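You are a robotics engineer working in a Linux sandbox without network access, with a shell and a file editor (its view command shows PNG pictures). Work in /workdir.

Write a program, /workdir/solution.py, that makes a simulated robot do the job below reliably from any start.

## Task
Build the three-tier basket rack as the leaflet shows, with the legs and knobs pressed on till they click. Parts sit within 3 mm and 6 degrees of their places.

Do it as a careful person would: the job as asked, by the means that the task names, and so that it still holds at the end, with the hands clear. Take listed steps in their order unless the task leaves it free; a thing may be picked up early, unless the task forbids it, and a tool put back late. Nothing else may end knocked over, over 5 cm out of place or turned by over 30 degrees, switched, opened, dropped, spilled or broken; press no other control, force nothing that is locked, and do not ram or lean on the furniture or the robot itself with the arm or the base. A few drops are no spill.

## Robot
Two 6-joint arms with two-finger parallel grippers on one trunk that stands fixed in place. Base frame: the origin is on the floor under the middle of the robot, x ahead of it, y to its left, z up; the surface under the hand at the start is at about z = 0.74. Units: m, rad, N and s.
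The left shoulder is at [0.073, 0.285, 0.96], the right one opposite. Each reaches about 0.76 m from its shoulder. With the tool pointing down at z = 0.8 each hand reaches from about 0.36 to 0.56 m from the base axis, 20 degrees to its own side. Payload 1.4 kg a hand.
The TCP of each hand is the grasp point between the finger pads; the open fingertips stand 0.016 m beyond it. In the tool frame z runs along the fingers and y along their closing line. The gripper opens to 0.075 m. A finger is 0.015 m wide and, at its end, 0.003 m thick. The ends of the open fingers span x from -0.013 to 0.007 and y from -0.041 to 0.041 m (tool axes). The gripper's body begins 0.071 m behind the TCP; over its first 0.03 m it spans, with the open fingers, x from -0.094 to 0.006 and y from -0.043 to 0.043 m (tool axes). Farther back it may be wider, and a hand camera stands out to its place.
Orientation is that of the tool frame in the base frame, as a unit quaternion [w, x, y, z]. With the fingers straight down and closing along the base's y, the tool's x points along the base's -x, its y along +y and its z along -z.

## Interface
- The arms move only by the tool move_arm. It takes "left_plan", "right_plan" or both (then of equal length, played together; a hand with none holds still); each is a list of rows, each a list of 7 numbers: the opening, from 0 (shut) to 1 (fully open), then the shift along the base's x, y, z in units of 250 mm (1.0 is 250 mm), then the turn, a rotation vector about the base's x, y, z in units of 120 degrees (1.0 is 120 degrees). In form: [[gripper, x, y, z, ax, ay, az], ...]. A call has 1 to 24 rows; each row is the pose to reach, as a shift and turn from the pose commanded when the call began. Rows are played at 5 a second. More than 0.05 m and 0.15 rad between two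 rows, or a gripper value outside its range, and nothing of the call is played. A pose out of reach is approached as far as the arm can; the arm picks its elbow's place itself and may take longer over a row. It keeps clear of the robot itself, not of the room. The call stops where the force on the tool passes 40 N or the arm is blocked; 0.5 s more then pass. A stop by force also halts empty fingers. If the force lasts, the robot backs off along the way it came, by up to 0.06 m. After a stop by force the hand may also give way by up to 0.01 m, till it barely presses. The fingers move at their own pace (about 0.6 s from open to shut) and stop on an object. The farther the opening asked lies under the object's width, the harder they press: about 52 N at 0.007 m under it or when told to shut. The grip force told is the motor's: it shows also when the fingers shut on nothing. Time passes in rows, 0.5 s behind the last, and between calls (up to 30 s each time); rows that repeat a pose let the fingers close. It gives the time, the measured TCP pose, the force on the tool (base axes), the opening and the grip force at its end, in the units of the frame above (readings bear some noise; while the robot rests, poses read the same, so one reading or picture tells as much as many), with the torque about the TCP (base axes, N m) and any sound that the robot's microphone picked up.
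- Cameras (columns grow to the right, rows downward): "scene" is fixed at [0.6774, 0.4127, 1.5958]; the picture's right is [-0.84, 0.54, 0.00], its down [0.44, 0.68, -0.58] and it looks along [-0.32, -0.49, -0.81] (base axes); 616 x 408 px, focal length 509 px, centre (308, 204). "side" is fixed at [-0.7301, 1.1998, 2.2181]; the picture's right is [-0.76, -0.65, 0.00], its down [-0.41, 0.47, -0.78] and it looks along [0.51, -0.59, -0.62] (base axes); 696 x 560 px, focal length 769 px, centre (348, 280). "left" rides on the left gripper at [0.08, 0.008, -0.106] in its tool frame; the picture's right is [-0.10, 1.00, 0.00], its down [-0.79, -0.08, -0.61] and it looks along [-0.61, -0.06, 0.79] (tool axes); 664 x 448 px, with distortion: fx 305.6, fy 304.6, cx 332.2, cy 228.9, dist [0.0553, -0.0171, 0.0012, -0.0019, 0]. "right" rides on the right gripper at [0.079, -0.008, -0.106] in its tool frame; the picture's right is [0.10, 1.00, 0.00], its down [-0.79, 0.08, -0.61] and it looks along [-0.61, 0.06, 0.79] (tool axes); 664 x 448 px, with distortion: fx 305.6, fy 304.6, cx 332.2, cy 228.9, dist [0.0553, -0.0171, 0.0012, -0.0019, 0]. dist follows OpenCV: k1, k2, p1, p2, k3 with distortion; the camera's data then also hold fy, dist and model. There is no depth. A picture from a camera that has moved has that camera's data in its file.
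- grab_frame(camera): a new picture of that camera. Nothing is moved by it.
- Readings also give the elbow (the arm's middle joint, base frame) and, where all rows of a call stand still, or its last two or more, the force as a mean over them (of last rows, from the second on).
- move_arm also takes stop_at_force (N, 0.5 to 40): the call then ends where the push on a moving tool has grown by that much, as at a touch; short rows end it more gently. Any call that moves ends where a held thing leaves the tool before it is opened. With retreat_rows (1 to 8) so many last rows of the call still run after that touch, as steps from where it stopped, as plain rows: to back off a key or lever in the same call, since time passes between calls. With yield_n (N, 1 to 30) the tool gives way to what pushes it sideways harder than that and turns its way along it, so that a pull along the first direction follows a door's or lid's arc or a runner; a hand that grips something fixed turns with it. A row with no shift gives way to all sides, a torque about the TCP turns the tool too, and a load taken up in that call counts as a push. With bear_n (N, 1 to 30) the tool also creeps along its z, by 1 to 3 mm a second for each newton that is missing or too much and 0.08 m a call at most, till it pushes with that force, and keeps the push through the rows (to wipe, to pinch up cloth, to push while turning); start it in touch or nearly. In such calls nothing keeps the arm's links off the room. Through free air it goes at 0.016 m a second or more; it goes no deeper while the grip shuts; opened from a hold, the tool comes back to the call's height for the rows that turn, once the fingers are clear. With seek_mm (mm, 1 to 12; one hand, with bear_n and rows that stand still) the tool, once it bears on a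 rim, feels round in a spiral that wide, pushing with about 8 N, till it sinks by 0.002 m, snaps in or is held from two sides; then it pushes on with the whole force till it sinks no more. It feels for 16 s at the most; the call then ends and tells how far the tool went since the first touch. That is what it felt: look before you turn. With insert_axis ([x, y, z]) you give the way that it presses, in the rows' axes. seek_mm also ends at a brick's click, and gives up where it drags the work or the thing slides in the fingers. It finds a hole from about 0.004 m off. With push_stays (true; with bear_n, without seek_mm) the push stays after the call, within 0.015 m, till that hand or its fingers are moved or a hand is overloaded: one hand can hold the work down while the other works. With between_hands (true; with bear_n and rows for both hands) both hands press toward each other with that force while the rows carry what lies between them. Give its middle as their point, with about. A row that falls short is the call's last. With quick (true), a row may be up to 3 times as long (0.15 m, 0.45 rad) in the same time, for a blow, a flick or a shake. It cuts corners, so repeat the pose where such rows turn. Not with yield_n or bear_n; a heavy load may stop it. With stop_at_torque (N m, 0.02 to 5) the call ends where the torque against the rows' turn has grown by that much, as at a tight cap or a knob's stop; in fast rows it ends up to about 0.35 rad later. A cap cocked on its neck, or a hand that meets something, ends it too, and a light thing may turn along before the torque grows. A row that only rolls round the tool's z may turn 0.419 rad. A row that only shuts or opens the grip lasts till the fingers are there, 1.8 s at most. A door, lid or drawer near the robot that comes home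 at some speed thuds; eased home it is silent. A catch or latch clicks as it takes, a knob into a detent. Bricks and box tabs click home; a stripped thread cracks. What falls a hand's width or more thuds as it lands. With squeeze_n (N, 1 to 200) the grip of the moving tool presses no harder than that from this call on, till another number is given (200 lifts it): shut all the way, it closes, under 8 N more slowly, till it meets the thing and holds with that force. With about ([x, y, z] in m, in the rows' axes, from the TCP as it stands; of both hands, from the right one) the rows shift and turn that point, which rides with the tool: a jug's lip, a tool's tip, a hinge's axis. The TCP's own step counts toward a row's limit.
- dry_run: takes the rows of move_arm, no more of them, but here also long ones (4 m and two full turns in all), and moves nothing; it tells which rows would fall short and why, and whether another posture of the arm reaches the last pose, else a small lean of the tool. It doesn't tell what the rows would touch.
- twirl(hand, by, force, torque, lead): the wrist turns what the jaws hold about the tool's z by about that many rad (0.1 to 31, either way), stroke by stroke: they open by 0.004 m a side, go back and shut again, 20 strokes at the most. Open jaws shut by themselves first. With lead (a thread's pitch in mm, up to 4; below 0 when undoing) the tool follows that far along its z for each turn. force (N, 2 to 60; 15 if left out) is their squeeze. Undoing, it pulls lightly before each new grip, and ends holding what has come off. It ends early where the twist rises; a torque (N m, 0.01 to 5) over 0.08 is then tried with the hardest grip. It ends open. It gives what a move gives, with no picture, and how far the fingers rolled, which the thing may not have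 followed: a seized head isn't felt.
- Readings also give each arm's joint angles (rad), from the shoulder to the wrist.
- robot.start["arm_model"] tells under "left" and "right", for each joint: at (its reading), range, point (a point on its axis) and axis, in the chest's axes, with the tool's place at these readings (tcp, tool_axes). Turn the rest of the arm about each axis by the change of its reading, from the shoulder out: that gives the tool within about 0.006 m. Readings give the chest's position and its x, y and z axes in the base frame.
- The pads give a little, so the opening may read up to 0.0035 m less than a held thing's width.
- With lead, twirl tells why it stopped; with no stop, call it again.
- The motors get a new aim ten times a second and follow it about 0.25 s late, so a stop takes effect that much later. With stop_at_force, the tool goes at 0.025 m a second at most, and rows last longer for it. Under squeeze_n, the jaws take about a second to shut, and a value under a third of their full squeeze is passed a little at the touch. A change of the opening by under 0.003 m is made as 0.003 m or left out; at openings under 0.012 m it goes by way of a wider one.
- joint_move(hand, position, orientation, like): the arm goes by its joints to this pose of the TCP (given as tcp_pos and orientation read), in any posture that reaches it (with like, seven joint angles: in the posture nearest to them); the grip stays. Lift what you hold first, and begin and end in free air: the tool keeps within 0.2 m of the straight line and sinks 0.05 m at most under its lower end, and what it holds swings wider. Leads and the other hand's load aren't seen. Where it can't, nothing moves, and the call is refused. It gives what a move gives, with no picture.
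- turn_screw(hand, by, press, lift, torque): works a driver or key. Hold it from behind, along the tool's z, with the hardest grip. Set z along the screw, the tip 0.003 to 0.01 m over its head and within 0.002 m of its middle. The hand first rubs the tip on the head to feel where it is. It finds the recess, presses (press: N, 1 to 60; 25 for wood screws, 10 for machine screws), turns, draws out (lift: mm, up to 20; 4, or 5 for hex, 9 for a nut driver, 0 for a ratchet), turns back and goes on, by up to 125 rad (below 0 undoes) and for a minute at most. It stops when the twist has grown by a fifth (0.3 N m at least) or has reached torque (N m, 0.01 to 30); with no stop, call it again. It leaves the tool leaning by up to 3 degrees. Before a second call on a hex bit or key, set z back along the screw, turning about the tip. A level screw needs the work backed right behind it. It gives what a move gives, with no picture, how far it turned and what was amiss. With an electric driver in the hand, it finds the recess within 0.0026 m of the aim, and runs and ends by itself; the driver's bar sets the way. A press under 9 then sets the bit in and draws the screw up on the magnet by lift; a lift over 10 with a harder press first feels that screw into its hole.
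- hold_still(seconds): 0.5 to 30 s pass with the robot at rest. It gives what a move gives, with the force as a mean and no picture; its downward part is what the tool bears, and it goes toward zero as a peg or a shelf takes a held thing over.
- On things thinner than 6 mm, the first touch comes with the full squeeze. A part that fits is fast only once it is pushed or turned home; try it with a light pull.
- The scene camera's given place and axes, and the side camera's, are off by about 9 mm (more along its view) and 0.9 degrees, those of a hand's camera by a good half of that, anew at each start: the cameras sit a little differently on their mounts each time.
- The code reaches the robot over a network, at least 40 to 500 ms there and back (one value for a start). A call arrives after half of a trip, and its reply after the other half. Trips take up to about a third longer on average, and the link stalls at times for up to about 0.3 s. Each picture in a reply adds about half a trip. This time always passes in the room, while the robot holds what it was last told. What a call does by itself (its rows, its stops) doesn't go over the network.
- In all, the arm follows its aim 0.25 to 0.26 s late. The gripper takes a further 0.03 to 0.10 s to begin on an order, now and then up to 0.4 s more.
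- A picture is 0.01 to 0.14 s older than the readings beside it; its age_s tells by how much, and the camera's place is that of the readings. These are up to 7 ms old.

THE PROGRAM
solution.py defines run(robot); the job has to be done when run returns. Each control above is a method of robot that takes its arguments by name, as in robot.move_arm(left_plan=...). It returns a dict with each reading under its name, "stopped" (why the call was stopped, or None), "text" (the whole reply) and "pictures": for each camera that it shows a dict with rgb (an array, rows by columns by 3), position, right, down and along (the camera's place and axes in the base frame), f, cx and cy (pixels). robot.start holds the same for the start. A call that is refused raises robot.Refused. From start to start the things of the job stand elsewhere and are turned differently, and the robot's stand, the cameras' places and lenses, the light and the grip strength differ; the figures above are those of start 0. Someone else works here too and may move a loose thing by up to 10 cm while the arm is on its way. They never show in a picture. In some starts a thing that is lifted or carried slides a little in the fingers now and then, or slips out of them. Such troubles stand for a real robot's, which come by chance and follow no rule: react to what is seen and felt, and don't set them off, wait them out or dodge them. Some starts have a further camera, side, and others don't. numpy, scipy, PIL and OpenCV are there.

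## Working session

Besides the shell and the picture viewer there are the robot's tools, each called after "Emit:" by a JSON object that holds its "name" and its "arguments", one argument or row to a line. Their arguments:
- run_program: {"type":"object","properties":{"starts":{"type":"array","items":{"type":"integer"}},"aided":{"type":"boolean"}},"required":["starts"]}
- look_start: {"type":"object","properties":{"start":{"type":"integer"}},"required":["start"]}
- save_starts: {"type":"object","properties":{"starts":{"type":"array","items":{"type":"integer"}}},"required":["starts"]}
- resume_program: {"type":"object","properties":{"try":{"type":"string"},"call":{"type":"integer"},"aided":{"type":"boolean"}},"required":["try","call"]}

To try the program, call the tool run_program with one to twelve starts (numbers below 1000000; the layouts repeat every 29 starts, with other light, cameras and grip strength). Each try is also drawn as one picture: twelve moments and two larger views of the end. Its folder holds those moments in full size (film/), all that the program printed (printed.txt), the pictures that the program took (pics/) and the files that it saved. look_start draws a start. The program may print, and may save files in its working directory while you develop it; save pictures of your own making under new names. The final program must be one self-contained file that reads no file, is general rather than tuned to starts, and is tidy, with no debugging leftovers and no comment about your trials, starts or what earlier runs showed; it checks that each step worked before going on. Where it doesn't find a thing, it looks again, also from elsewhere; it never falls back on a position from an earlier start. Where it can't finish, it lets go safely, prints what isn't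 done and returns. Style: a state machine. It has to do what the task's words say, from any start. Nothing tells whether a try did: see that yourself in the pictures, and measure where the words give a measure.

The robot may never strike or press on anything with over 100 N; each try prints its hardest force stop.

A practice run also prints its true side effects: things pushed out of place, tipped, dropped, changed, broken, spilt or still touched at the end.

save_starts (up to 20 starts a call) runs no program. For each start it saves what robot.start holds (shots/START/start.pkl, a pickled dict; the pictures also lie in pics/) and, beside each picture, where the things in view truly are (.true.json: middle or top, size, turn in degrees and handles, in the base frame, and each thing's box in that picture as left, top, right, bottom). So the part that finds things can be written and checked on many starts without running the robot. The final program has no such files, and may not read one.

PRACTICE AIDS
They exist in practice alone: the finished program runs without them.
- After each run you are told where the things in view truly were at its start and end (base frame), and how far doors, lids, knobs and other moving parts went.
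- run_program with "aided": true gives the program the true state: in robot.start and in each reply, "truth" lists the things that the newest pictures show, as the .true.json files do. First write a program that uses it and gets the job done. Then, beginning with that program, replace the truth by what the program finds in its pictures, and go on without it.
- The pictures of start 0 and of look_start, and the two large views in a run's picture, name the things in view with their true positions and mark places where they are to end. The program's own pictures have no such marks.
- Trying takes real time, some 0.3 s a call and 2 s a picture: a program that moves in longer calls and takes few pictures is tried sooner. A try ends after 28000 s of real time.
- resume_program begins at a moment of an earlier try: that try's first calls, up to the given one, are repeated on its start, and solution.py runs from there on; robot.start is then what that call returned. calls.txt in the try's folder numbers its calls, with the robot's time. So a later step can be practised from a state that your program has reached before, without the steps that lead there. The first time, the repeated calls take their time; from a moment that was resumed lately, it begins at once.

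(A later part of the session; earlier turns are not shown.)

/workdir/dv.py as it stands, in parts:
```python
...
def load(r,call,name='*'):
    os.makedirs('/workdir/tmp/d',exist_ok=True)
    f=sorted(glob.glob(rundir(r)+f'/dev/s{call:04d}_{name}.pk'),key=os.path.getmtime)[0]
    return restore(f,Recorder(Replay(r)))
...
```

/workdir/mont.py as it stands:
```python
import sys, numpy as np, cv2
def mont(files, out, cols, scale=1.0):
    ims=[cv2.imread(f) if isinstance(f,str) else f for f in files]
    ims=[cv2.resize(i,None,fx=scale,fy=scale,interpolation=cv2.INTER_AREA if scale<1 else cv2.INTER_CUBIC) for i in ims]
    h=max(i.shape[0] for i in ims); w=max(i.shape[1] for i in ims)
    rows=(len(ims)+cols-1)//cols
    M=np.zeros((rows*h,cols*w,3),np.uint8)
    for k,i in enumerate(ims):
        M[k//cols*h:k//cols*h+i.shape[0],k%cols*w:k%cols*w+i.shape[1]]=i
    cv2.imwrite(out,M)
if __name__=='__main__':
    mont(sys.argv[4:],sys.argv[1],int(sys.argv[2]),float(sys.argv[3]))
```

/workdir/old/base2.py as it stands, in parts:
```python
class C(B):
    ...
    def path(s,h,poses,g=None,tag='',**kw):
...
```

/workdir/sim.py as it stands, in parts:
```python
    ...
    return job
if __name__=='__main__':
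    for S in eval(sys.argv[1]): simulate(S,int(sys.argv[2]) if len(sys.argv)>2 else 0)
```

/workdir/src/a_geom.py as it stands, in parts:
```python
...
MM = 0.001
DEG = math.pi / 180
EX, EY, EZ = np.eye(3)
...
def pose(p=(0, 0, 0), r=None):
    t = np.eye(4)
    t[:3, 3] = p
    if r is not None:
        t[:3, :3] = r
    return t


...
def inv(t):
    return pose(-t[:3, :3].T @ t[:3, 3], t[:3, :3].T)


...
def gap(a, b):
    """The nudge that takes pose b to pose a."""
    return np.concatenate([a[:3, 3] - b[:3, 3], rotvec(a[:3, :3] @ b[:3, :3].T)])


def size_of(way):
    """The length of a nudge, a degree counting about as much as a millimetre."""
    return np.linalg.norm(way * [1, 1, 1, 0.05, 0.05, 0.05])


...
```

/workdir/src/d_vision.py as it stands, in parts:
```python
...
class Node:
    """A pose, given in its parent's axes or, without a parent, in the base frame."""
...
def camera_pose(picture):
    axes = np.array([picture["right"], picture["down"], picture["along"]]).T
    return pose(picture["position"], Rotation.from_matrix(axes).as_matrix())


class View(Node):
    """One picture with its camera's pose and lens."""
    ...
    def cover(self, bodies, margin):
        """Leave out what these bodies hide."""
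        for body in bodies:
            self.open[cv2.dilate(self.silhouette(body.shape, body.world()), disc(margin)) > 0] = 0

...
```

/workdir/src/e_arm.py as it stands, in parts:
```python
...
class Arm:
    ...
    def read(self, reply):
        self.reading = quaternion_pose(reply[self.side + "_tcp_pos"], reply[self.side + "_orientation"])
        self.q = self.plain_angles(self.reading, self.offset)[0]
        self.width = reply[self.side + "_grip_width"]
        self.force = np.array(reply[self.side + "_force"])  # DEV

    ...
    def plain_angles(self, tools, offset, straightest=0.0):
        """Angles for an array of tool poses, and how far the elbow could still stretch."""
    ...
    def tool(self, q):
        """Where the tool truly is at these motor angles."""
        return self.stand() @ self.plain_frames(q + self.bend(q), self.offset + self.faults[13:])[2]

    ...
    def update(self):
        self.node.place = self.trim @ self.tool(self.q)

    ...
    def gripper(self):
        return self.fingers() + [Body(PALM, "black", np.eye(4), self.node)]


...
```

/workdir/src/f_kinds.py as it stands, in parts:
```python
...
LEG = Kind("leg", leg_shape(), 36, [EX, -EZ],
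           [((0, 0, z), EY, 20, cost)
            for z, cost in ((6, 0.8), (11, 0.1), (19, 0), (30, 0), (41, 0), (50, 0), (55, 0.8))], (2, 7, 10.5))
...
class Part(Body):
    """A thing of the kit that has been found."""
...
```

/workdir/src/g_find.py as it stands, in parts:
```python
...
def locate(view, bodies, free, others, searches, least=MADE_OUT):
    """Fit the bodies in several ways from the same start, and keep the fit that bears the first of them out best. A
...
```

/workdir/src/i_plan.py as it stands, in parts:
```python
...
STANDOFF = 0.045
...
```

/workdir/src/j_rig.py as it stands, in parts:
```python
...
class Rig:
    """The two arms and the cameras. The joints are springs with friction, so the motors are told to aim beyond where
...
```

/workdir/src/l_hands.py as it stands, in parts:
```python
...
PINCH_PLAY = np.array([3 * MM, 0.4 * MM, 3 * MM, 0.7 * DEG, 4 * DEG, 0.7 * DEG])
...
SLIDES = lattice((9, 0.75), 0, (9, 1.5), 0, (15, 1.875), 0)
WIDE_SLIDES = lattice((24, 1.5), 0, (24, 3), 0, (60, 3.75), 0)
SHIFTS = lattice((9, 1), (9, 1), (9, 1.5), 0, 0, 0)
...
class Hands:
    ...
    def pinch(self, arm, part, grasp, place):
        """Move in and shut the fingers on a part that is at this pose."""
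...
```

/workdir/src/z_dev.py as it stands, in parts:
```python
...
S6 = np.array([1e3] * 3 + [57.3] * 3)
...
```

```bash
cd /workdir && cat src/e_arm.py; grep -n "def locate" -A45 src/g_find.py
```

```text
# ---------------------------------------------------------------- the arms

OPEN = 0.075
# What parts the true tool from the motors' readings: six joint offsets, the sag of two wrist joints, the shift and
# lean of the arm's foot, and the shift of the TCP. These are the values expected before anything has been seen.
FAULT_MEAN = np.array([0, 6, 0, 0, 0, 0, 10, 4.5, 0, 0, 0, 0, -14, 0, 0, 0]) * 1e-3
FAULT_SPREAD = np.array([5, 7, 5, 40, 22, 30, 3, 2, 8, 4, 3, 4, 5, 1, 0.5, 1]) * 1e-3
JOINT_PLAY = np.array([2.2, 0.8, 0.8, 1.2, 1.0, 0.8]) * 1e-3
STIFFNESS = np.array([80.0, 80.0, 80.0, 10.0, 10.0, 10.0])
FRICTION = np.array([4, 14, 9, 11, 7, 6]) * 1e-3
STRAIGHTEST = 0.11
SAG = np.array([0, 4, -3, 5.5, 0, 0]) * 1e-3


def hand_balls():
    """Balls (x, y, z, radius, side) that fill the gripper; those with a side ride on that finger."""
    balls = []
    for z, step in ((13.2, 3.5), (9, 4.5), (4, 6), (-2, 7), (-10, 8), (-20, 10), (-32, 13), (-46, 17), (-60, 22)):
        back, front, inner, outer = (np.interp(z, FINGER[:, 0], FINGER[:, k]) for k in range(1, 5))
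        radius = max((outer - inner) / 2, 1.6) + max(0.0, -z - 15) * 0.06
        for x in np.linspace(back + radius * 0.7, front - radius * 0.7, round((front - back - radius) / step) + 1):
            balls += [(x, side * (inner + radius), z, radius, side) for side in (-1, 1)]
    balls += [(x, y, -84, 23, 0) for x in (-80, -56, -32, -8) for y in (-29, 0, 29)]
    balls += [(-44, 0, z, 42, 0) for z in (-110, -140, -175)]
    balls += [(-80, 0, -112, 25, 0), (82, 0, -110, 28, 0)]
    balls += [(50, 0, -116, 16, 0), (28, 0, -118, 16, 0), (6, 0, -120, 16, 0)]
    return np.array(balls) * [MM, MM, MM, MM, 1]


HAND = hand_balls()
LINK_RADII = np.array([52, 52, 52, 48, 48, 48, 50, 60, 54, 54]) * MM
NO_LOAD = np.zeros((0, 3))


def gripper_balls(tools, opening):
    """Centres of the gripper's balls for an array of tool poses."""
    centres = HAND[:, :3] + np.multiply.outer(np.multiply.outer(opening, HAND[:, 4]) / 2, EY)
    return centres @ np.swapaxes(tools[..., :3, :3], -1, -2) + tools[..., None, :3, 3]


class Arm:
    """One arm. Its angles are azimuth, three pitches, swing and roll: R = Rz Ry Ry Ry Rx Rz."""

    def __init__(self, side, start):
        self.side = side
        model, real = start["arm_model"][side], [0, 1, 3, 4, 5, 6]
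        chest = np.array(start["chest position"])
        point, axis = np.array(model["point"])[real] + chest, unit(np.array(model["axis"], float)[real])
        tool = pose(np.array(model["tcp"]) + chest, Rotation.from_matrix(np.array(model["tool_axes"]).T).as_matrix())
        hub = point[5] + axis[5] * ((point[4] - point[5]) @ axis[5])
        self.foot = np.append(point[0, :2], point[1, 2])
        self.lengths = np.linalg.norm(np.diff([self.foot, point[1], point[2], point[3], hub], axis=0), axis=1)
        self.offset = tool[:3, :3].T @ (tool[:3, 3] - hub)
        self.faults = FAULT_MEAN.copy()
        at = self.plain_angles(tool, self.offset)[0]
        signs = np.sign((self.jacobian(at)[3:].T * axis).sum(1))
        spans = np.array(model["range"])[real] - np.array(model["at"])[real][:, None]
        self.limits = np.sort(at[:, None] + signs[:, None] * spans, axis=1)
        self.limits[2, 0] = STRAIGHTEST
        self.read(start)
        self.aim = self.q.copy()
        self.opening = self.width
        self.trim, self.sag = np.eye(4), SAG
        self.adrift = False
        self.node = Node(self.tool(self.q))
        self.pinch = Node(np.eye(4), self.node)
        self.mount = self.held = self.grasp = self.other = None
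        out = np.sign(self.foot[1])
        self.parking = self.solve(pose((0.29, out * 0.34, 1.07), turns(out * 0.17, 2) @ turns(2.95, 1)))[0]

    def read(self, reply):
        self.reading = quaternion_pose(reply[self.side + "_tcp_pos"], reply[self.side + "_orientation"])
        self.q = self.plain_angles(self.reading, self.offset)[0]
        self.width = reply[self.side + "_grip_width"]
        self.force = np.array(reply[self.side + "_force"])  # DEV

    def plain_frames(self, q, offset):
        """Shoulder, elbow, wrist and hub points, the wrist's axes and the tool's pose, for an array of angles."""
        out = np.stack([np.cos(q[..., 0]), np.sin(q[..., 0]), np.zeros_like(q[..., 0])], -1)
        points = [self.foot + self.lengths[0] * out]
        pitches = np.cumsum(q[..., 1:4], -1)
        for k in range(3):
            pitch = pitches[..., k, None]
            points.append(points[-1] + self.lengths[k + 1] * (np.sin(pitch) * out + np.cos(pitch) * EZ))
        wrist = turns(q[..., 0], 2) @ turns(pitches[..., 2], 1)
        axes = wrist @ turns(q[..., 4], 0) @ turns(q[..., 5], 2)
        return points, wrist, poses(points[-1] + axes @ offset, axes)

    def plain_angles(self, tools, offset, straightest=0.0):
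        """Angles for an array of tool poses, and how far the elbow could still stretch."""
        hub = tools[..., :3, 3] - tools[..., :3, :3] @ offset - self.foot
        azimuth = np.arctan2(hub[..., 1], hub[..., 0])
        m = turns(-azimuth, 2) @ tools[..., :3, :3]
        pitch = np.arctan2(m[..., 0, 2], m[..., 2, 2]) % (2 * math.pi)
        near, upper, fore, link = self.lengths
        x = np.hypot(hub[..., 0], hub[..., 1]) - near - link * np.sin(pitch)
        z = hub[..., 2] - link * np.cos(pitch)
        cos = (x * x + z * z - upper ** 2 - fore ** 2) / (2 * upper * fore)
        elbow = np.arccos(np.clip(cos, -1, math.cos(straightest)))
        shoulder = np.arctan2(x, z) - np.arctan2(fore * np.sin(elbow), upper + fore * np.cos(elbow))
        return np.stack([azimuth, shoulder, elbow, pitch - shoulder - elbow, -np.arcsin(np.clip(m[..., 1, 2], -1, 1)),
                         np.arctan2(m[..., 1, 0], m[..., 1, 1])], -1), upper + fore - np.hypot(x, z)

    def commanded(self, q):
        return self.plain_frames(q, self.offset)[2]

    def bend(self, q):
        """How far the links stand from what the motors read."""
        pitch = q[..., 1:4].sum(-1)
        bend = np.zeros(q.shape) + self.faults[:6]
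        bend[..., 3] += self.faults[6] * np.sin(pitch)
        bend[..., 4] += self.faults[7] * np.sin(q[..., 4]) * np.cos(pitch)
        return bend

    def stand(self):
        lean = rot(np.append(self.faults[11:13], 0))
        return pose(self.foot + self.faults[8:11] - lean @ self.foot, lean)

    def tool(self, q):
        """Where the tool truly is at these motor angles."""
        return self.stand() @ self.plain_frames(q + self.bend(q), self.offset + self.faults[13:])[2]

    def solve(self, tools):
        """Motor angles for an array of true tool poses, and their least distance from a limit."""
        q, stretch = self.plain_angles(inv(self.stand()) @ tools, self.offset + self.faults[13:], STRAIGHTEST + 0.03)
        q = q - self.bend(q)
        return q, np.minimum(np.minimum(self.slack(q), stretch * 25), 1.3 - np.abs(q[..., 4]))

    def jacobian(self, q, point=None):
        points, wrist, tool = self.plain_frames(q, self.offset)
        axes = np.stack([np.zeros_like(points[0]) + EZ] + [wrist[..., 1]] * 3 + [wrist[..., 0], tool[..., :3, 2]], -2)
        origins = np.stack([np.zeros_like(points[0]) + self.foot] + points + points[-1:], -2)
        levers = (tool[..., :3, 3] if point is None else point)[..., None, :] - origins
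        return np.swapaxes(np.concatenate([cross(axes, levers), axes], -1), -1, -2)

    def pushing(self, q, point, force):
        """How far beyond these angles the motors must aim for the arm to push with a force at a point."""
        return force @ self.jacobian(q, point)[..., :3, :] / STIFFNESS

    def friction(self, q):
        """How far beyond a joint its motor must aim before it moves; the shoulder's grows with the reach."""
        reach = np.linalg.norm((self.plain_frames(q, self.offset)[0][3] - self.foot)[:2])
        return FRICTION + [0, 0.03 * (reach - 0.33), 0, 0, 0, 0]

    def slack(self, q):
        return np.minimum(q - self.limits[:, 0], self.limits[:, 1] - q).min(-1)

    def balls(self, q, opening, load=NO_LOAD):
        """Centres and radii of the balls that fill the arm and its load (in tool axes) for an array of angles."""
        (shoulder, elbow, wrist, hub), axes, tool = self.plain_frames(q + self.bend(q), self.offset + self.faults[13:])
        links = [hub - 0.05 * axes[..., 0], wrist - 0.025 * axes[..., 0]]
        links += [wrist + (elbow - wrist) * f for f in (0, 0.2, 0.4, 0.6, 0.8, 1)]
        links += [elbow + (shoulder - elbow) * f for f in (0.25, 0.5)]
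        carried = load @ np.swapaxes(tool[..., :3, :3], -1, -2) + tool[..., None, :3, 3]
        centres = np.concatenate([gripper_balls(tool, opening), np.stack(links, -2), carried], -2)
        return apply(self.stand(), centres), np.concatenate([HAND[:, 3], LINK_RADII, np.zeros(len(load))])

    def load(self):
        return apply(self.pinch.place @ self.held.place, self.held.kind.skin) if self.held else NO_LOAD

    def update(self):
        self.node.place = self.trim @ self.tool(self.q)

    def angles(self, tool):
        """Motor angles for a tool pose near the place that the camera last looked at."""
        return self.solve(inv(self.trim) @ tool)[0]

    def fingers(self):
        return [Body(FINGERS[side], "black", pose(side * self.width / 2 * EY), self.node) for side in (-1, 1)]

    def gripper(self):
        return self.fingers() + [Body(PALM, "black", np.eye(4), self.node)]


def reach_to(points, arms):
    """How far, seen from above, each point lies from the nearest of these arms' feet."""
    return np.min([np.linalg.norm(points[..., :2] - arm.foot[:2], axis=-1) for arm in arms], 0)


def calibrate(arms, sightings):
    """Fit the arms' faults to sightings (arm, angles, thing, its pose in the tool's axes, covariance there) of things
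    that stand still on the bench. Returns the things' poses."""
    things = list(dict.fromkeys(s[2] for s in sightings))
    size = len(FAULT_MEAN)
    x = np.concatenate([arm.faults for arm in arms] + [np.zeros(3 * len(things))])
    roots = []
    for arm, q, thing, seen, covariance in sightings:
        world = arm.tool(q) @ seen
        k = size * len(arms) + 3 * things.index(thing)
        x[k:k + 3] = world[0, 3], world[1, 3], yaw_of(world)
        turn = np.kron(np.eye(2), arm.tool(q)[:3, :3])
        play = arm.jacobian(q, world[:3, 3]) * JOINT_PLAY
        floor = np.diag([0.3 * MM] * 3 + [0.1 * DEG] * 3) ** 2
        roots.append(np.linalg.inv(np.linalg.cholesky(3 * turn @ covariance @ turn.T + play @ play.T + floor)))

    def errors(x):
        for k, arm in enumerate(arms):
            arm.faults = x[size * k:size * (k + 1)]
        flats = x[size * len(arms):].reshape(-1, 3)
        places = {thing: flat_pose(f[0], f[1], TABLE, f[2]) for thing, f in zip(things, flats)}
        misses = [gap(arm.tool(q) @ seen, places[thing]) for arm, q, thing, seen, _ in sightings]
        for miss in misses:
            miss[5] = wrap(miss[5], math.pi)
        misses = [root @ miss for root, miss in zip(roots, misses)]
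        return np.concatenate(misses + [(arm.faults - FAULT_MEAN) / FAULT_SPREAD for arm in arms]), places

    slopes = None
    for k, scale in enumerate((1e3, 30, 15, 8, 5, 4, 4)):
        e = errors(x)[0]
        if k in (0, 2):
            slopes = np.array([(errors(x + 1e-6 * d)[0] - e) / 1e-6 for d in np.eye(len(x))]).T
        weights = np.ones(len(e))
        n = 6 * len(sightings)
        weights[:n] = np.repeat(1 / (1 + (e[:n].reshape(-1, 6) ** 2).sum(1) / scale ** 2), 6)
        x = x - np.linalg.solve(slopes.T @ (slopes * weights[:, None]), slopes.T @ (weights * e))
    return errors(x)[1]
41:def locate(view, bodies, free, others, searches, least=MADE_OUT):
42-    """Fit the bodies in several ways from the same start, and keep the fit that bears the first of them out best. A
43-    search is a reach in pixels, or a lattice of nudges to be tried on the first free node."""
44-    nodes, best = list(free), None
45-    priors = [node.place for node in nodes]
46-    for search in searches:
47-        spreads, reach = dict(free), search
48-        if not np.isscalar(search):
49-            spreads[nodes[0]], reach = np.maximum(free[nodes[0]], search.max(0) / 3), 3
50-            view.scan(bodies, others, nodes[0], search, spreads[nodes[0]])
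51-        Fit([view], spreads, bodies, others, reach)
52-        seen = Evidence(view, bodies[0], others)
53-        if not best or seen.edges > best[0].edges + 0.04:
54-            best = seen, [node.place for node in nodes]
55-        for node, prior in zip(nodes, priors):
56-            node.place = prior
57-        if best[0].edges > 0.76:
58-            break
59-    for node, place in zip(nodes, best[1] if best[0].edges >= least else priors):
60-        node.place = place
61-    return best[0]
62-
63-
64-LEG_SIDES = np.vstack([ring(0, 0, z * MM, (10 if z < 60 else 5.5) * MM, 14) for z in range(2, 72, 4)])
65-LEG_MOUTH = np.vstack([ring(0, 0, 0, radius * MM, 8) for radius in (1.5, 3.5)])
66-ROLLS = lattice((24, 2), (4, 4 / 3), 0, 0, 0, (8, 4))
67-NUDGES = lattice((4, 1), (4, 1), 0, 0, 0, (6, 2))
68-
69-
70-def shading(view, leg, others, nudges):
71-    """The poses of a lying leg for nudges along, across and round it, and how well the picture has each white on
72-    top, dark in the socket and not white beyond its outline."""
73-    eye = apply(inv(leg.place), view.world()[:3, 3])
74-    top = LEG_SIDES[unit(LEG_SIDES * [1, 1, 0]) @ leg.place[2, :3] > 0.4]
75-    top = top[(leg.shape.hit(eye, top - eye) > 1 - 1.5 * MM / np.linalg.norm(eye)) & view.unhidden(leg, top, others)]
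76-    top = top[view.shown(apply(inv(view.world()) @ leg.place, top))[1]]
77-    rim, _, normals, outer = view.outline(leg, others)
78-    frame = flat_pose(*leg.middle(), math.atan2(leg.place[1, 2], leg.place[0, 2]))
79-    places = frame @ poses(nudges[:, :3], turns(nudges[:, 5], 2)) @ inv(frame) @ leg.place
80-    if len(top) < 8 or outer.sum() < 16:
81-        return places, np.zeros(len(places))
82-    cameras = inv(view.world()) @ places
83-
84-    def share(colour, points, aside=0):
85-        pixels = view.project(points @ np.swapaxes(cameras[:, :3, :3], 1, 2) + cameras[:, None, :3, 3]) + aside
86-        return (1 + sample(view.likeness(colour), pixels).mean(1)) / 2
```

```bash
cd /workdir && sed -n 140,246p src/j_rig.py; sed -n 1,40p src/g_find.py
```

```text
            self.move(arm, [q], shake=1.0)
            if size_of(gap(arm.commanded(arm.q - arm.sag), arm.commanded(arm.aim))) < 3 * MM:
                arm.adrift = arm.q[2] < 0.5 or bool(arm.held and arm.held.kind is BASKET)
                return
            arm.aim = arm.q - arm.sag

    def push(self, arm, q, point, force, shake=0.0):
        """From these angles, push with a force at a point of the held part and ease off."""
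        lean = arm.pushing(q, point, force)
        shares = [(0.3, 0), (0.65, 0), (1, 1), (1, -1), (1, 0.7), (1, -0.4), (0.5, 0), (0.2, 0), (0.04, 0), (0.04, 0)]
        self.play(arm, [q - arm.sag + lean * share + SHAKE * shake * size for share, size in shares])

    def grip(self, arm, opening):
        self.play(arm, [arm.aim] * 2, opening)

    def picture(self, camera):
        return self.robot.grab_frame(camera=camera)["pictures"][camera]

    def toned(self, view, camera):
        colour = view.table_colour()
        if colour is not None:
            self.tables[camera] = colour.astype(np.float32)
        view.table = self.tables.get(camera, view.table)
        return view

    def look(self, arm):
        """A picture from a hand's camera, with the arms left out, but for fingers that hold something out to it."""
        view, held = View(self.picture(arm.side), arm.mount, arm.node), arm.other.held
        centres, radii = arm.other.balls(arm.other.q, arm.other.width)
        covering = radii > 0.02
        view.cover_balls(centres[covering], radii[covering])
        if held:
            view.open[cv2.dilate(view.silhouette(held.shape, held.world()), disc(12)) > 0] = 1
            eye = view.world()[:3, 3]
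            covering &= np.linalg.norm(centres - eye, axis=1) < np.linalg.norm(held.middle() - eye)
            view.cover_balls(centres[covering], radii[covering])
        view.cover(arm.gripper() + ([] if held else arm.other.gripper()), 2)
        return self.toned(view, arm.side)

    def overlook(self, camera):
        """A picture from a fixed camera, with the arms left out."""
        picture = self.picture(camera)
        view = View(picture, self.cameras.setdefault(camera, camera_pose(picture)))
        for arm in self.arms:
            centres, radii = arm.balls(arm.q, arm.width)
            view.cover_balls(centres, radii + 0.015)
        return self.toned(view, camera)


class Mover:
    """Moves an arm through free air, with the other one out of its way."""

    def __init__(self, rig, planner):
        self.rig, self.planner = rig, planner

    def reach(self, arm, q, opening=None, skip=(), shake=0.0):
        """Go to these angles by any free way, and say whether there was one."""
        if not arm.other.held and q is not arm.parking:
            self.park(arm.other)
        if opening is not None and abs(opening - arm.opening) > MM:
            self.spread(arm, opening)
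        corners = self.planner.route(arm, q, arm.width, skip)
        if corners:
            self.rig.move(arm, corners[1:], shake)
            if arm.adrift and shake > 0.7:
                self.rig.steady(arm, q)
        return bool(corners)

    def travel(self, arm, q, opening=None, skip=(), shake=0.0):
        if not self.reach(arm, q, opening, skip, shake):
            raise Trouble(f"the {arm.side} arm finds no free way")

    def spread(self, arm, opening):
        """Set the empty fingers to an opening, where nothing lies between or beside them."""
        before = arm.opening
        if (q := self.planner.clearing(arm, opening)) is not arm.q:
            log("  clearing", (arm.tool(q) - arm.tool(arm.q))[:3, 3] * 1e3)
            self.travel(arm, q)
        self.rig.grip(arm, opening)
        if arm.width > opening + 8 * MM:
            self.rig.grip(arm, before)
            self.travel(arm, self.planner.lifted(arm, arm.q, 0.05))
            self.rig.grip(arm, opening)

    def park(self, arm):
        if length_of([arm.q, arm.parking]) > 0.08:
            self.travel(arm, arm.parking)

    def glide(self, arm, *tools, shake=0.0, step=10 * MM):
        """Take the tool in straight lines through poses nearby."""
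        path = []
        for start, end in zip((arm.node.place,) + tools, tools):
            way = gap(end, start)
            count = int(np.linalg.norm(way * [1, 1, 1, 0.1, 0.1, 0.1]) / step) + 1
            path += [arm.angles(nudge(start, way * (k + 1) / count)) for k in range(count)]
        self.rig.move(arm, path, shake)

    def home_in(self, arm, tool):
        """Aim on by as much as friction keeps the tool off a pose, and return how far off it still is."""
        q = arm.angles(tool)
        for attempt in range(4):
            miss = np.linalg.norm(gap(arm.node.place, tool)[:3])
            if attempt < 3 and 3.5 * MM < miss < 14 * MM:
                lead = np.clip(arm.aim + arm.sag - arm.q, -2 * arm.friction(q), 2 * arm.friction(q))
                self.rig.play(arm, [q + lead - arm.sag] * 2)
                log("  homed", gap(arm.node.place, tool) * S6)
        return miss


# ---------------------------------------------------------------- finding parts in a picture

BENCH_LOW, BENCH_HIGH = np.array([0.19, -0.78]), np.array([0.87, 0.62])
MADE_OUT = 0.55
UNUSUAL = 0.09
RIGID = 0.01 * MM, 0.01 * DEG


def loose(shift, turn, lift=0.7 * MM, lean=0.2 * DEG):
    """Standard deviations of a pose that is free mostly in the plane."""
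    return np.array([shift, shift, lift, lean, lean, turn])


class Evidence:
    """How well one picture bears out a body at its pose."""

    def __init__(self, view, body, others):
        match = Match(view, body, others, False)
        self.shown = self.edges = self.fill = self.spill = self.score = 0.0
        if match.outer.sum() < 12:
            return
        relative = inv(view.world()) @ body.world()
        self.shown = len(match.points) / max(len(body.shape.in_sight(inv(relative)[:3, 3])[0]), 1)
        match.search(1.5)
        self.edges = np.average((np.abs(match.errors()) < 1.0) & (match.weights > 0), weights=0.4 + 0.6 * match.outer)
        pixels, normals = view.project(match.in_camera())[match.outer], match.normals[match.outer]
        like = view.likeness(body.colour)
        self.fill = (sample(like, pixels[:, None] - normals[:, None] * [[2], [3.5], [5]]) > 0).any(1).mean()
        self.spill = (sample(like, pixels[:, None] + normals[:, None] * [[2.5], [4]]) > 0.3).all(1).mean()
        self.score = 0.6 * self.edges + 0.4 * self.fill - 0.5 * self.spill + 0.08 * (body.kind is HOLDER)


def lattice(*steps):
    """Nudges on a grid, given by (largest, step) in mm or degrees for each of the six axes, or 0 for none."""
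    ticks = [np.arange(-step[0], step[0] + 0.01, step[1]) if step else [0.0] for step in steps]
    return np.stack(np.meshgrid(*ticks), -1).reshape(-1, 6) * ([MM] * 3 + [DEG] * 3)
```

Emit:
{"name": "save_starts", "arguments": {
  "starts": [197]
}}

```text
shots/197: start.pkl, pics/000_scene.true.json, pics/000_right.true.json, pics/000_left.true.json, pics/000_side.true.json
```

```bash
cd /workdir && cat > tmp/r197.py <<'E'
exec(open('dv.py').read())
import json
class R: pass
r=R(); r.start=pickle.load(open('shots/197/start.pkl','rb')); r.Refused=Exception
rig=Rig(r); arm=rig.arms[1]
nom=inv(arm.reading)@camera_pose(r.start['pictures']['right'])
def pict(n):
    p=json.load(open(f'runs/035_start197/pics/{n}_right.json')); p['rgb']=cv2.imread(f'runs/035_start197/pics/{n}_right.png')[...,::-1]; return p
def mkview(n,width):
    p=pict(n); arm.reading=camera_pose(p)@inv(nom); arm.q=arm.plain_angles(arm.reading,arm.offset)[0]; arm.width=width; arm.update()
    v=View(p,arm.mount,arm.node); v.cover(arm.gripper(),2); return v
if __name__=='__main__':
    v=mkview(508,0.036); print('tilt at take',np.degrees(np.arccos(-arm.node.place[2,2])))
    v=mkview(514,0.0185); print('tilt at put',np.degrees(np.arccos(-arm.node.place[2,2])), arm.node.place[:3,3])
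    out=[]
    for g in LEG.grasps:
        th=np.degrees(np.arccos(-g.tool[2,2]))
        if g.tool[2,0]<0 and 40<th<70 and g.tool[2,3]<0.03:
            leg=Part(LEG,'white',inv(g.tool),arm.pinch); arm.pinch.place=np.eye(4)
            s=locate(v,[leg],{arm.pinch:PINCH_PLAY},[],(SLIDES,WIDE_SLIDES),0)
            out.append((g,arm.pinch.place))
            print(LEG.grasps.index(g),round(th),(g.tool[:3,3]*1e3).round(1),g.cost,f'{s.edges:.2f} {s.score:.2f}',(gap(arm.pinch.place,np.eye(4))*S6).round(1), (inv(arm.pinch.place@leg.place)[:3,3]*1e3).round(1))
E
python3 tmp/r197.py
```

```text
tilt at take 28.57384174035704
tilt at put 63.84832739303517 [0.39 0.08 0.83]
94 63 [-2.7  0.   5.1] 0.8600000000000001 0.37 0.24 [14.9 -0.  19.5  0.1 -1.1 -0.1] [-12.9   0.   27.4]
95 63 [-7.1  0.   7.4] 1.01 0.84 0.57 [ 7.2  0.   7.4  0.   0.3 -0.1] [-10.5  -0.   17.1]
96 63 [-10.3   0.    9. ] 1.115 0.84 0.57 [ 7.2  0.   3.9  0.   0.3 -0.1] [-10.5  -0.   17.2]
97 54 [-2.8  0.   5.6] 0.8600000000000001 0.60 0.37 [20.6 -0.1  4.4 -0.   3.3  0.1] [ 4.7  0.1 25.3]
98 54 [-6.8  0.   8.5] 1.01 0.81 0.55 [ 6.  -0.   7.7  0.   8.4 -0.1] [-10.9  -0.   17.4]
99 54 [-9.7  0.  10.6] 1.115 0.80 0.54 [ 4.4 -0.1  6.9  0.1  4.6 -0. ] [-13.2   0.1  17.9]
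100 45 [-2.8  0.   6. ] 0.8600000000000001 0.64 0.42 [19.5  0.1  6.1 -0.2 14.1  0.2] [ 2.  -0.  25.9]
101 45 [-6.4  0.   9.5] 1.01 0.43 0.28 [14.3 -0.1 10.5  0.1 11.5 -0. ] [-7.2  0.1 27.2]
102 45 [-8.8  0.  12. ] 1.115 0.78 0.53 [ 2.7 -0.1  6.9  0.1 13.6 -0. ] [-13.3   0.1  17.9]
207 63 [-2.7  0.  10.1] 0.16 0.84 0.56 [ 2.8  0.  10.   0.   0.6 -0.1] [-10.4  -0.   17.1]
208 63 [-7.1  0.  12.4] 0.31 0.84 0.57 [ 2.7  0.   5.1  0.   0.3 -0.1] [-10.5  -0.   17.2]
209 63 [-10.3   0.   14. ] 0.41500000000000004 0.84 0.57 [ 2.7  0.   1.6  0.   0.4 -0.1] [-10.5  -0.   17.1]
210 54 [-2.8  0.  10.6] 0.16 0.57 0.35 [16.3 -0.1  2.  -0.   2.6  0.1] [ 4.5  0.1 25.2]
211 54 [-6.8  0.  13.5] 0.31 0.85 0.57 [ 1.5  0.   5.4  0.   8.6 -0.1] [-10.9  -0.   17.3]
212 54 [-9.7  0.  15.6] 0.41500000000000004 0.88 0.59 [ 1.   0.   1.9  0.   8.8 -0.1] [-10.9  -0.   17.3]
213 45 [-2.8  0.  11. ] 0.16 0.57 0.35 [16.1 -0.1  1.4 -0.  12.2  0.1] [ 4.7  0.1 25.3]
214 45 [-6.4  0.  14.5] 0.31 0.84 0.57 [-0.7 -0.1  7.6  0.  13.5 -0. ] [-13.2   0.1  17.9]
215 45 [-8.8  0.  17. ] 0.41500000000000004 0.78 0.53 [-1.5 -0.   2.8  0.1 17.  -0.1] [-12.   0.  17.]
325 63 [-2.7  0.  18.1] 0.06 0.48 0.31 [ 5.3 -0.1  9.5  0.1  0.3 -0.2] [-8.8  0.  27.1]
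326 63 [-7.1  0.  20.4] 0.21 0.85 0.58 [-4.4  0.   1.6  0.   0.3 -0.1] [-10.5  -0.   17.2]
327 63 [-10.3   0.   22. ] 0.315 0.84 0.57 [-4.4  0.  -1.8  0.  -0.1 -0.1] [-10.7  -0.   17.3]
328 54 [-2.8  0.  18.6] 0.06 0.85 0.57 [-4.8  0.   6.4  0.   9.1 -0.1] [-10.7  -0.   17.2]
329 54 [-6.8  0.  21.5] 0.21 0.83 0.57 [-5.5  0.   1.4  0.   9.  -0.1] [-10.6  -0.   17.3]
330 54 [-9.7  0.  23.6] 0.315 0.84 0.57 [-6.1  0.  -2.   0.   9.2 -0.1] [-10.6  -0.   17.2]
331 45 [-2.8  0.  19. ] 0.06 0.57 0.35 [ 9.1 -0.  -2.5 -0.1 11.   0.1] [ 4.3  0.1 25.1]
332 45 [-6.4  0.  22.5] 0.21 0.86 0.58 [-6.7  0.   1.5  0.  17.9 -0.1] [-10.8  -0.   17.2]
333 45 [-8.8  0.  25. ] 0.315 0.85 0.58 [-7.9  0.  -1.9  0.  18.3 -0.1] [-10.7  -0.   17.1]
445 63 [-2.7  0.  29.1] 0.06 0.83 0.56 [-14.2   0.    1.6   0.    0.4  -0.1] [-10.5  -0.   17.1]
448 54 [-2.8  0.  29.6] 0.06 0.84 0.57 [-14.6   0.    1.3   0.    9.5  -0.1] [-10.5  -0.   17.1]
```

```bash
cd /workdir && cat > tmp/r2.py <<'E'
exec(open('tmp/r197.py').read().split("if __name__")[0])
for n in (508,514,516):
    v=mkview(n,0.036 if n==508 else 0.0185); print(n,(arm.node.place[:3,3]*1e3).round(1), arm.q.round(2))
v=mkview(508,0.036)
res=[]
for k,g in enumerate(LEG.grasps):
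    th=np.degrees(np.arccos(-g.tool[2,2]))
    if g.tool[2,0]<0 and 60<th<66 and g.tool[2,3]<0.04:
        nd=Node(pose(STANDOFF*EZ),arm.node); p0=nd.place
        leg=Part(LEG,'white',inv(g.tool),nd)
        s=locate(v,[leg],{nd:np.array([3*MM]*3+[2*DEG]*3)},[],(12,3,SHIFTS),0)
        print(k,round(th),(g.tool[:3,3]*1e3).round(1),f'{s.edges:.2f}',(gap(nd.place,p0)*S6).round(1))
for n in (514,516):
  v=mkview(n,0.0185)
  for k in (95,96,207,208,209,325,326,327,445):
    g=LEG.grasps[k]; leg=Part(LEG,'white',inv(g.tool),arm.pinch); arm.pinch.place=np.eye(4)
    s=locate(v,[leg],{arm.pinch:PINCH_PLAY},[],(SLIDES,WIDE_SLIDES))
    print(n,k,f'{s.edges:.2f} {s.score:.2f}',(gap(arm.pinch.place,np.eye(4))*S6).round(1), round(size_of(gap(arm.pinch.place,np.eye(4)))*1e3,1))
E
python3 tmp/r2.py; grep -n "def size_of" -A4 src/a_geom.py
```

```text
508 [ 426.6 -249.4  803.9] [-0.18  0.72  1.54  1.01 -0.48  1.29]
514 [391.6  83.7 832.4] [ 0.83  0.58  1.94 -0.5  -0.08 -0.  ]
516 [390.9  82.6 844.2] [ 0.83  0.53  1.94 -0.45 -0.08 -0.01]
94 63 [-2.7  0.   5.1] 1.00 [ 7.   1.2  9.4 -0.5  0.7  1. ]
95 63 [-7.1  0.   7.4] 1.00 [ 7.   1.1  4.3 -0.5  0.9  0.9]
96 63 [-10.3   0.    9. ] 1.00 [ 6.9  1.1  1.1 -0.6  0.5  0.9]
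207 63 [-2.7  0.  10.1] 0.99 [ 2.8  1.1  6.6 -0.5  1.4  0.9]
208 63 [-7.1  0.  12.4] 1.00 [ 2.5  1.   2.1 -0.5  0.8  0.9]
209 63 [-10.3   0.   14. ] 1.00 [ 2.4  1.  -1.1 -0.6  0.4  0.9]
325 63 [-2.7  0.  18.1] 0.99 [-4.4  0.9  3.2 -0.5  1.2  0.9]
326 63 [-7.1  0.  20.4] 1.00 [-4.7  0.9 -1.4 -0.5  0.7  0.9]
327 63 [-10.3   0.   22. ] 1.00 [-4.8  0.9 -4.6 -0.6  0.3  1. ]
445 63 [-2.7  0.  29.1] 0.99 [-14.2   0.7  -1.7  -0.5   1.3   0.9]
446 63 [-7.1  0.  31.4] 0.98 [-14.4   0.7  -6.4  -0.5   1.2   0.9]
447 63 [-10.3   0.   33. ] 0.57 [-5.5  0.9 -4.7 -0.5 -0.   1. ]
514 95 0.84 0.57 [ 7.2  0.   7.4  0.   0.3 -0.1] 10.3
514 96 0.84 0.57 [ 7.2  0.   3.9  0.   0.3 -0.1] 8.2
514 207 0.84 0.56 [ 2.8  0.  10.   0.   0.6 -0.1] 10.4
514 208 0.84 0.57 [ 2.7  0.   5.1  0.   0.3 -0.1] 5.8
514 209 0.84 0.57 [ 2.7  0.   1.6  0.   0.4 -0.1] 3.1
514 325 0.48 0.31 [0. 0. 0. 0. 0. 0.] 0.0
514 326 0.85 0.58 [-4.4  0.   1.6  0.   0.3 -0.1] 4.7
514 327 0.84 0.57 [-4.4  0.  -1.8  0.  -0.1 -0.1] 4.7
514 445 0.83 0.56 [-14.2   0.    1.6   0.    0.4  -0.1] 14.3
516 95 0.84 0.64 [ 7.3  0.   7.9  0.  -0.6 -0. ] 10.7
516 96 0.87 0.66 [ 7.3  0.   4.   0.   0.1 -0. ] 8.3
516 207 0.85 0.65 [ 2.9  0.  10.3  0.  -0.1 -0. ] 10.7
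516 208 0.84 0.64 [ 2.8  0.   5.6  0.  -0.7 -0. ] 6.3
516 209 0.82 0.63 [ 2.9  0.   1.9  0.  -0.3 -0. ] 3.5
516 325 0.84 0.64 [-4.3  0.   6.9  0.  -0.7 -0. ] 8.2
516 326 0.85 0.65 [-4.2  0.   1.8  0.  -0.4 -0. ] 4.6
516 327 0.84 0.64 [-4.2 -0.  -1.6  0.  -0.7 -0.1] 4.5
516 445 0.85 0.64 [-14.    0.    1.7   0.   -0.4  -0. ] 14.2
90:def size_of(way):
91-    """The length of a nudge, a degree counting about as much as a millimetre."""
92-    return np.linalg.norm(way * [1, 1, 1, 0.05, 0.05, 0.05])
93-
94-
```

```bash
cd /workdir && ls -d runs/0[23]*_start* | sed 's/_start.*//' | uniq -c | tr '\n' ' '; python3 - <<'E'
import glob,re,os
for d in sorted(glob.glob('runs/0[23][0-9]_start*')):
    if not os.path.exists(d+'/log.txt') or d<'runs/027': continue
    L=open(d+'/log.txt').read().split('\n')
    for i,l in enumerate(L):
        if 'has slid' in l:
            prev=[x for x in L[max(0,i-8):i] if ' held ' in x][-1:]
            nxt=[x for x in L[i+1:i+80] if ' held ' in x][:1]
            f=lambda x: re.sub(r'\s+',' ',x[0]).replace('shown ','').replace('score ','').replace('edges ','E') if x else ''
            print(os.path.basename(d),f(prev),' ->',f(nxt))
E
```

```text
      8 runs/020       7 runs/021       6 runs/022       8 runs/023      12 runs/024       6 runs/025       6 runs/026       5 runs/027      12 runs/028      12 runs/029      12 runs/030      12 runs/031      12 runs/032      12 runs/033      12 runs/034      12 runs/035 028_start63 [48 120s 25c] held leg 0.53 0.48 E0.61 [-2.36 -0.17 1.12 0.17 12.11 0.3 ]  -> [51 128s 26c] held leg 0.55 0.45 E0.54 [0. 0. 0. 0. 0. 0.]
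028_start70 [416 1056s 94c] held leg 0.59 0.54 E0.58 [-10.6 -0.37 14.66 0.21 -6.75 0.44]  -> [419 1068s 95c] held leg 0.67 0.34 E0.52 [0. 0. 0. 0. 0. 0.]
028_start73 [43 112s 24c] held leg 0.54 0.49 E0.66 [-1.89 -0.18 1.81 0.17 12.94 0.28]  -> [46 122s 24c] held leg 0.55 0.52 E0.64 [-0.31 0.02 0.78 0.06 3.49 0.17]
028_start74 [277 709s 56c] held basket 0.32 0.79 E0.79 [-1.09 0.03 -1.64 -0.28 -0.1 0.31]  -> [280 717s 56c] held basket 0.31 0.98 E0.96 [-0. -0.24 0.7 0.06 0.11 -0.12]
028_start74 [396 991s 71c] held leg 0.75 0.67 E0.90 [-2.27 0.23 8.86 -0.28 1.03 0.07]  -> [399 1001s 72c] held leg 0.75 0.77 E0.89 [ 0.5 0.04 -0.67 0.18 -0.35 -0.07]
028_start76 [246 530s 55c] held leg 0.74 0.69 E0.97 [ 2.38 -0.26 3.8 0.1 -14.73 0.11]  -> [249 539s 55c] held leg 0.76 0.93 E0.91 [ 0.76 -0.17 1.65 0.07 -2.01 0.07]
028_start76 [314 670s 64c] held basket 0.51 0.86 E0.87 [-1.61 -0.39 1.43 -0.08 -0.09 -0.15]  -> [317 676s 65c] held basket 0.51 0.88 E0.89 [ 0.03 0.01 -0.16 -0.01 0.02 -0.1 ]
029_start103 [98 259s 55c] held cup 0.85 0.64 E0.63 [-27.54 0.1 4.99 0.05 0.14 -0.09]  -> [101 268s 57c] held cup 0.84 0.63 E0.56 [-0.18 -0.08 0.27 0.04 1.65 0.32]
029_start103 [353 825s 125c] held leg 0.69 0.60 E0.78 [-1.78 -0.11 5.77 0.05 0.55 -0.01]  -> [356 831s 127c] held leg 0.69 0.60 E0.74 [-0.33 -0.02 0.34 -0.09 0.09 0.06]
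029_start105 [66 174s 37c] held leg 0.61 0.51 E0.65 [-2.21 -0.11 -1.37 -0.09 9.47 -0.17]  -> [68 181s 39c] held leg 0.63 0.68 E0.74 [-5.55 -0.13 6.67 -0.28 -2.09 -0.41]
029_start107 [499 1250s 184c] held leg 0.68 0.70 E0.71 [-2.53 0.01 0.62 -0.09 12.6 0.07]  -> [502 1257s 185c] held leg 0.68 0.70 E0.74 [-0.63 -0.05 0.45 -0.06 1.27 0.07]
029_start111 [460 1058s 128c] held leg 0.90 0.93 E0.89 [-6.2 -0.31 9.31 0.08 24.7 -0.09]  -> [465 1073s 130c] held leg 0.89 0.92 E0.86 [ 0.21 0.15 -0.3 -0.07 -0.06 0.02]
029_start112 [363 871s 107c] held leg 0.73 0.87 E0.85 [ 1.77 -0.08 5.94 0.14 -13.71 0.46]  -> [366 881s 109c] held leg 0.73 0.78 E0.82 [ 0.51 0.15 -1.09 -0.1 0.94 0.13]
029_start92 [190 425s 63c] held leg 0.55 0.67 E0.81 [ 3.91 -0.04 -3.55 0.04 1.4 -0.02]  -> 
029_start98 [242 614s 89c] held leg 0.52 0.46 E0.70 [-10.92 0.03 5.51 -0.01 0.14 0.02]  -> [245 623s 91c] held leg 0.53 0.72 E0.64 [-0.68 0.03 1.13 -0.01 -0.39 0.04]
029_start99 [244 604s 99c] held leg 0.70 0.45 E0.76 [-6.98 0.21 8.27 0.11 3.44 -0.07]  -> [247 610s 100c] held leg 0.70 0.47 E0.78 [-0.1 0.03 0.16 -0.05 0.08 0. ]
029_start99 [437 1063s 147c] held leg 0.65 0.82 E0.86 [ 2.22 -0.13 -3.38 -0.55 -0.49 0.19]  -> [439 1068s 148c] held leg 0.65 0.81 E0.86 [ 0.09 0.01 -0.1 -0.03 -0.08 0.01]
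030_start118 [314 758s 102c] held leg 0.61 0.38 E0.63 [-1.97 -0.14 7.43 0.1 10.63 0.07]  -> [316 763s 104c] held leg 0.59 0.42 E0.66 [ 0.41 0.1 -0.77 0.02 0.31 0.21]
030_start121 [611 1317s 145c] held knob 0.62 0.68 E0.69 [ 0.19 -0.08 -0.11 0.08 -0.78 -0.01]  -> [615 1330s 146c] held knob 0.62 0.82 E1.00 [-0.24 -0.04 0.28 0.15 0.67 -0.07]
030_start122 [384 901s 112c] held basket 0.42 0.83 E0.76 [ 5.29 -0.06 10.48 0.15 -2.36 -0.03]  -> [387 908s 113c] held basket 0.43 0.86 E0.80 [-0.25 0.06 0.44 -0.05 -0.15 -0.06]
030_start124 [45 130s 36c] held leg 0.64 0.34 E0.60 [ -4.31 0.07 4.31 -0.05 -13.14 -0.3 ]  -> [47 136s 38c] held leg 0.62 0.83 E0.83 [ 3.33 -0.05 -4.89 0.06 10.24 0.38]
030_start124 [47 136s 38c] held leg 0.62 0.83 E0.83 [ 3.33 -0.05 -4.89 0.06 10.24 0.38]  -> [49 143s 39c] held leg 0.65 0.85 E0.89 [-1.2 0.03 2.08 -0.05 1.9 -0.28]
030_start124 [704 1654s 217c] held knob 0.76 0.91 E0.98 [-1.44 -0.13 0.47 -0.02 -0.95 0.1 ]  -> [706 1661s 218c] held knob 0.78 0.96 E0.94 [-0.82 -0.09 1.54 -0.04 0.35 0.08]
030_start137 [465 1093s 109c] held knob 0.48 0.99 E0.98 [-2.9 0.1 4.53 -0.13 1.33 0.03]  -> [469 1106s 110c] held knob 0.45 0.85 E1.00 [ 1.71 -0.02 -2.71 0.01 -0.29 0.02]
030_start137 [503 1187s 115c] held cup 0.51 0.95 E0.92 [-0.52 0.11 -0.58 -0.03 -0.28 0.01]  -> [506 1194s 116c] held cup 0.51 0.94 E0.90 [-0.06 0.01 0.07 -0.01 0.01 -0.05]
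030_start137 [623 1424s 140c] held cup 0.50 0.95 E0.92 [-1.82 0.13 0.83 0.02 -0.31 -0.03]  -> [626 1431s 140c] held cup 0.50 0.95 E0.92 [-0.13 0.03 0.14 0.05 0.01 -0.09]
030_start137 [732 1651s 165c] held cup 0.69 0.97 E0.96 [-1.12 0.12 0.39 -0.72 2.12 0.53]  -> [735 1658s 166c] held cup 0.68 0.95 E0.94 [ 0.26 0.12 -0.32 -0.18 0.02 -0.22]
030_start137 [778 1745s 172c] held cup 0.56 0.93 E0.88 [ -0.82 -0.24 4.8 0.63 -36.5 -0.83]  -> [781 1756s 173c] held cup 0.70 0.62 E0.68 [-9.45 0.04 9.03 0.46 -6.4 -0.63]
030_start137 [781 1756s 173c] held cup 0.70 0.62 E0.68 [-9.45 0.04 9.03 0.46 -6.4 -0.63]  -> [783 1761s 174c] held cup 0.70 0.43 E0.44 [0. 0. 0. 0. 0. 0.]
030_start137 [799 1797s 177c] held cup 0.51 0.91 E0.86 [-2.34 0.08 0.21 0.13 -0.08 0.08]  -> [802 1804s 178c] held cup 0.51 0.95 E0.93 [-0.04 0.05 0.04 0.02 0.05 -0.06]
030_start137 [831 1862s 181c] held cup 0.82 0.54 E0.56 [-22.61 0.02 15.07 -0.67 25.54 -1.08]  -> [834 1872s 182c] held cup 0.93 0.47 E0.46 [0. 0. 0. 0. 0. 0.]
030_start137 [843 1897s 184c] held cup 0.66 0.84 E0.74 [ -8.38 0.16 13.49 -0.22 -46.64 0.96]  -> 
031_start125 [64 158s 38c] held leg 0.72 0.63 E0.58 [ 7.17 0.07 -13.32 0.04 17.26 0.08]  -> [67 168s 40c] held leg 0.67 0.62 E0.74 [-9.89 -0.16 8.06 0.16 -5.01 -0.04]
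031_start125 [67 168s 40c] held leg 0.67 0.62 E0.74 [-9.89 -0.16 8.06 0.16 -5.01 -0.04]  -> [70 177s 41c] held leg 0.91 0.27 E0.66 [-5.32 0.67 12.11 -0.47 13. 0.28]
031_start125 [70 177s 41c] held leg 0.91 0.27 E0.66 [-5.32 0.67 12.11 -0.47 13. 0.28]  -> [73 187s 42c] held leg 0.91 0.84 E0.73 [-0.44 -0.12 1.1 0.09 -0.6 -0.06]
031_start125 [483 1118s 173c] held basket 0.40 0.88 E0.85 [ 3.5 0.13 5.31 -0.01 -1.64 0.08]  -> [486 1124s 174c] held basket 0.40 0.89 E0.87 [0.01 0.01 0.11 0.04 0.02 0. ]
031_start132 [73 180s 39c] held cup 0.76 0.71 E0.85 [-10.17 0.3 11.79 -0.3 0.39 0.15]  -> [75 186s 40c] held cup 0.76 0.74 E0.78 [ 0.21 0.04 1.1 1.05 -0.2 -0.64]
031_start134 [91 276s 56c] held leg 0.64 0.79 E0.87 [-6.02 -0.06 3.71 -0.39 0.19 -0.56]  -> [93 282s 58c] held leg 0.64 0.71 E0.78 [-0.4 -0.08 0.57 -0.05 -0.04 -0.18]
032_start156 [380 963s 118c] held leg 0.54 0.52 E0.62 [-2.27 -0.12 3.12 0.37 10.94 0.7 ]  -> [382 969s 120c] held leg 0.58 0.46 E0.61 [ 0.64 0.01 -0.67 0.19 2.62 0.32]
032_start163 [70 184s 40c] held leg 0.64 0.69 E0.77 [-7.28 -0.15 6.36 0.84 -0.36 1.08]  -> [73 194s 42c] held leg 0.67 0.79 E0.85 [ 0.34 0.04 -0.56 0.07 0.01 0.14]
032_start165 [150 386s 69c] held leg 0.76 0.91 E0.95 [ 10.06 -0.01 14.88 -0. -24.13 0.04]  -> [153 395s 71c] held leg 0.74 0.94 E0.91 [ 1.86 -0.01 -0.18 0.06 -5.85 -0.09]
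032_start165 [297 717s 119c] held leg 0.74 0.87 E0.83 [ 2.61 -0.06 2.35 0.05 -12.54 -0.16]  -> [299 721s 120c] held leg 0.74 0.89 E0.92 [-0.01 0.01 -0.07 -0. 0.38 -0.02]
032_start165 [493 1140s 153c] held leg 0.89 0.74 E0.62 [ -1.52 0.18 21.59 -0.06 -29.01 0.11]  -> [497 1151s 155c] held leg 0.91 0.74 E0.63 [-0.39 -0.01 1.83 0.01 -1.99 0.1 ]
033_start188 [290 816s 128c] held basket 0.51 0.86 E0.85 [ 9.55 0.05 12.36 -0.08 -0.32 0.26]  -> [292 824s 129c] held basket 0.51 0.86 E0.83 [ 0.04 -0.1 -0. -0.27 0.03 0.22]
033_start191 [400 1014s 114c] held leg 0.58 0.36 E0.79 [-9.27 0.09 7.18 -0.03 44.6 0.05]  -> [402 1019s 116c] held leg 0.49 0.48 E0.78 [-6. 0.17 5.23 -0.05 0.08 0.04]
033_start192 [475 1104s 202c] held basket 0.55 0.78 E0.73 [ 8.63 -0.09 12.72 0.82 0.27 0.54]  -> [478 1113s 203c] held basket 0.56 0.85 E0.81 [-0.98 0.27 2.47 -0.29 -0.32 -0.55]
034_start170 [179 457s 61c] held leg 0.61 0.68 E0.93 [-3.71 -0.46 7.69 0.27 16.18 0.03]  -> [181 463s 62c] held leg 0.61 0.96 E0.93 [-0.17 -0.12 0.24 0.09 0.22 -0.13]
034_start171 [126 321s 53c] held leg 0.62 0.71 E0.69 [-24.46 0.18 12.66 0.05 6.34 0.24]  -> [129 332s 55c] held leg 0.63 0.49 E0.65 [-0.47 -0.07 0.98 0.08 -0.27 0.09]
034_start174 [354 825s 97c] held leg 0.74 0.76 E0.95 [-0.89 0.01 0.93 -0.04 0.79 0.01]  -> [358 835s 99c] held leg 0.74 0.80 E0.82 [ 0.5 -0.02 -1.25 -0.1 -0.12 0.04]
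034_start176 [88 201s 45c] held leg 0.53 0.77 E0.90 [-15.33 0.18 0.26 -0.02 -2.01 0.21]  -> [91 211s 46c] held leg 0.52 0.93 E0.91 [ 0.81 0.07 -1. 0.02 0.02 0.2 ]
```

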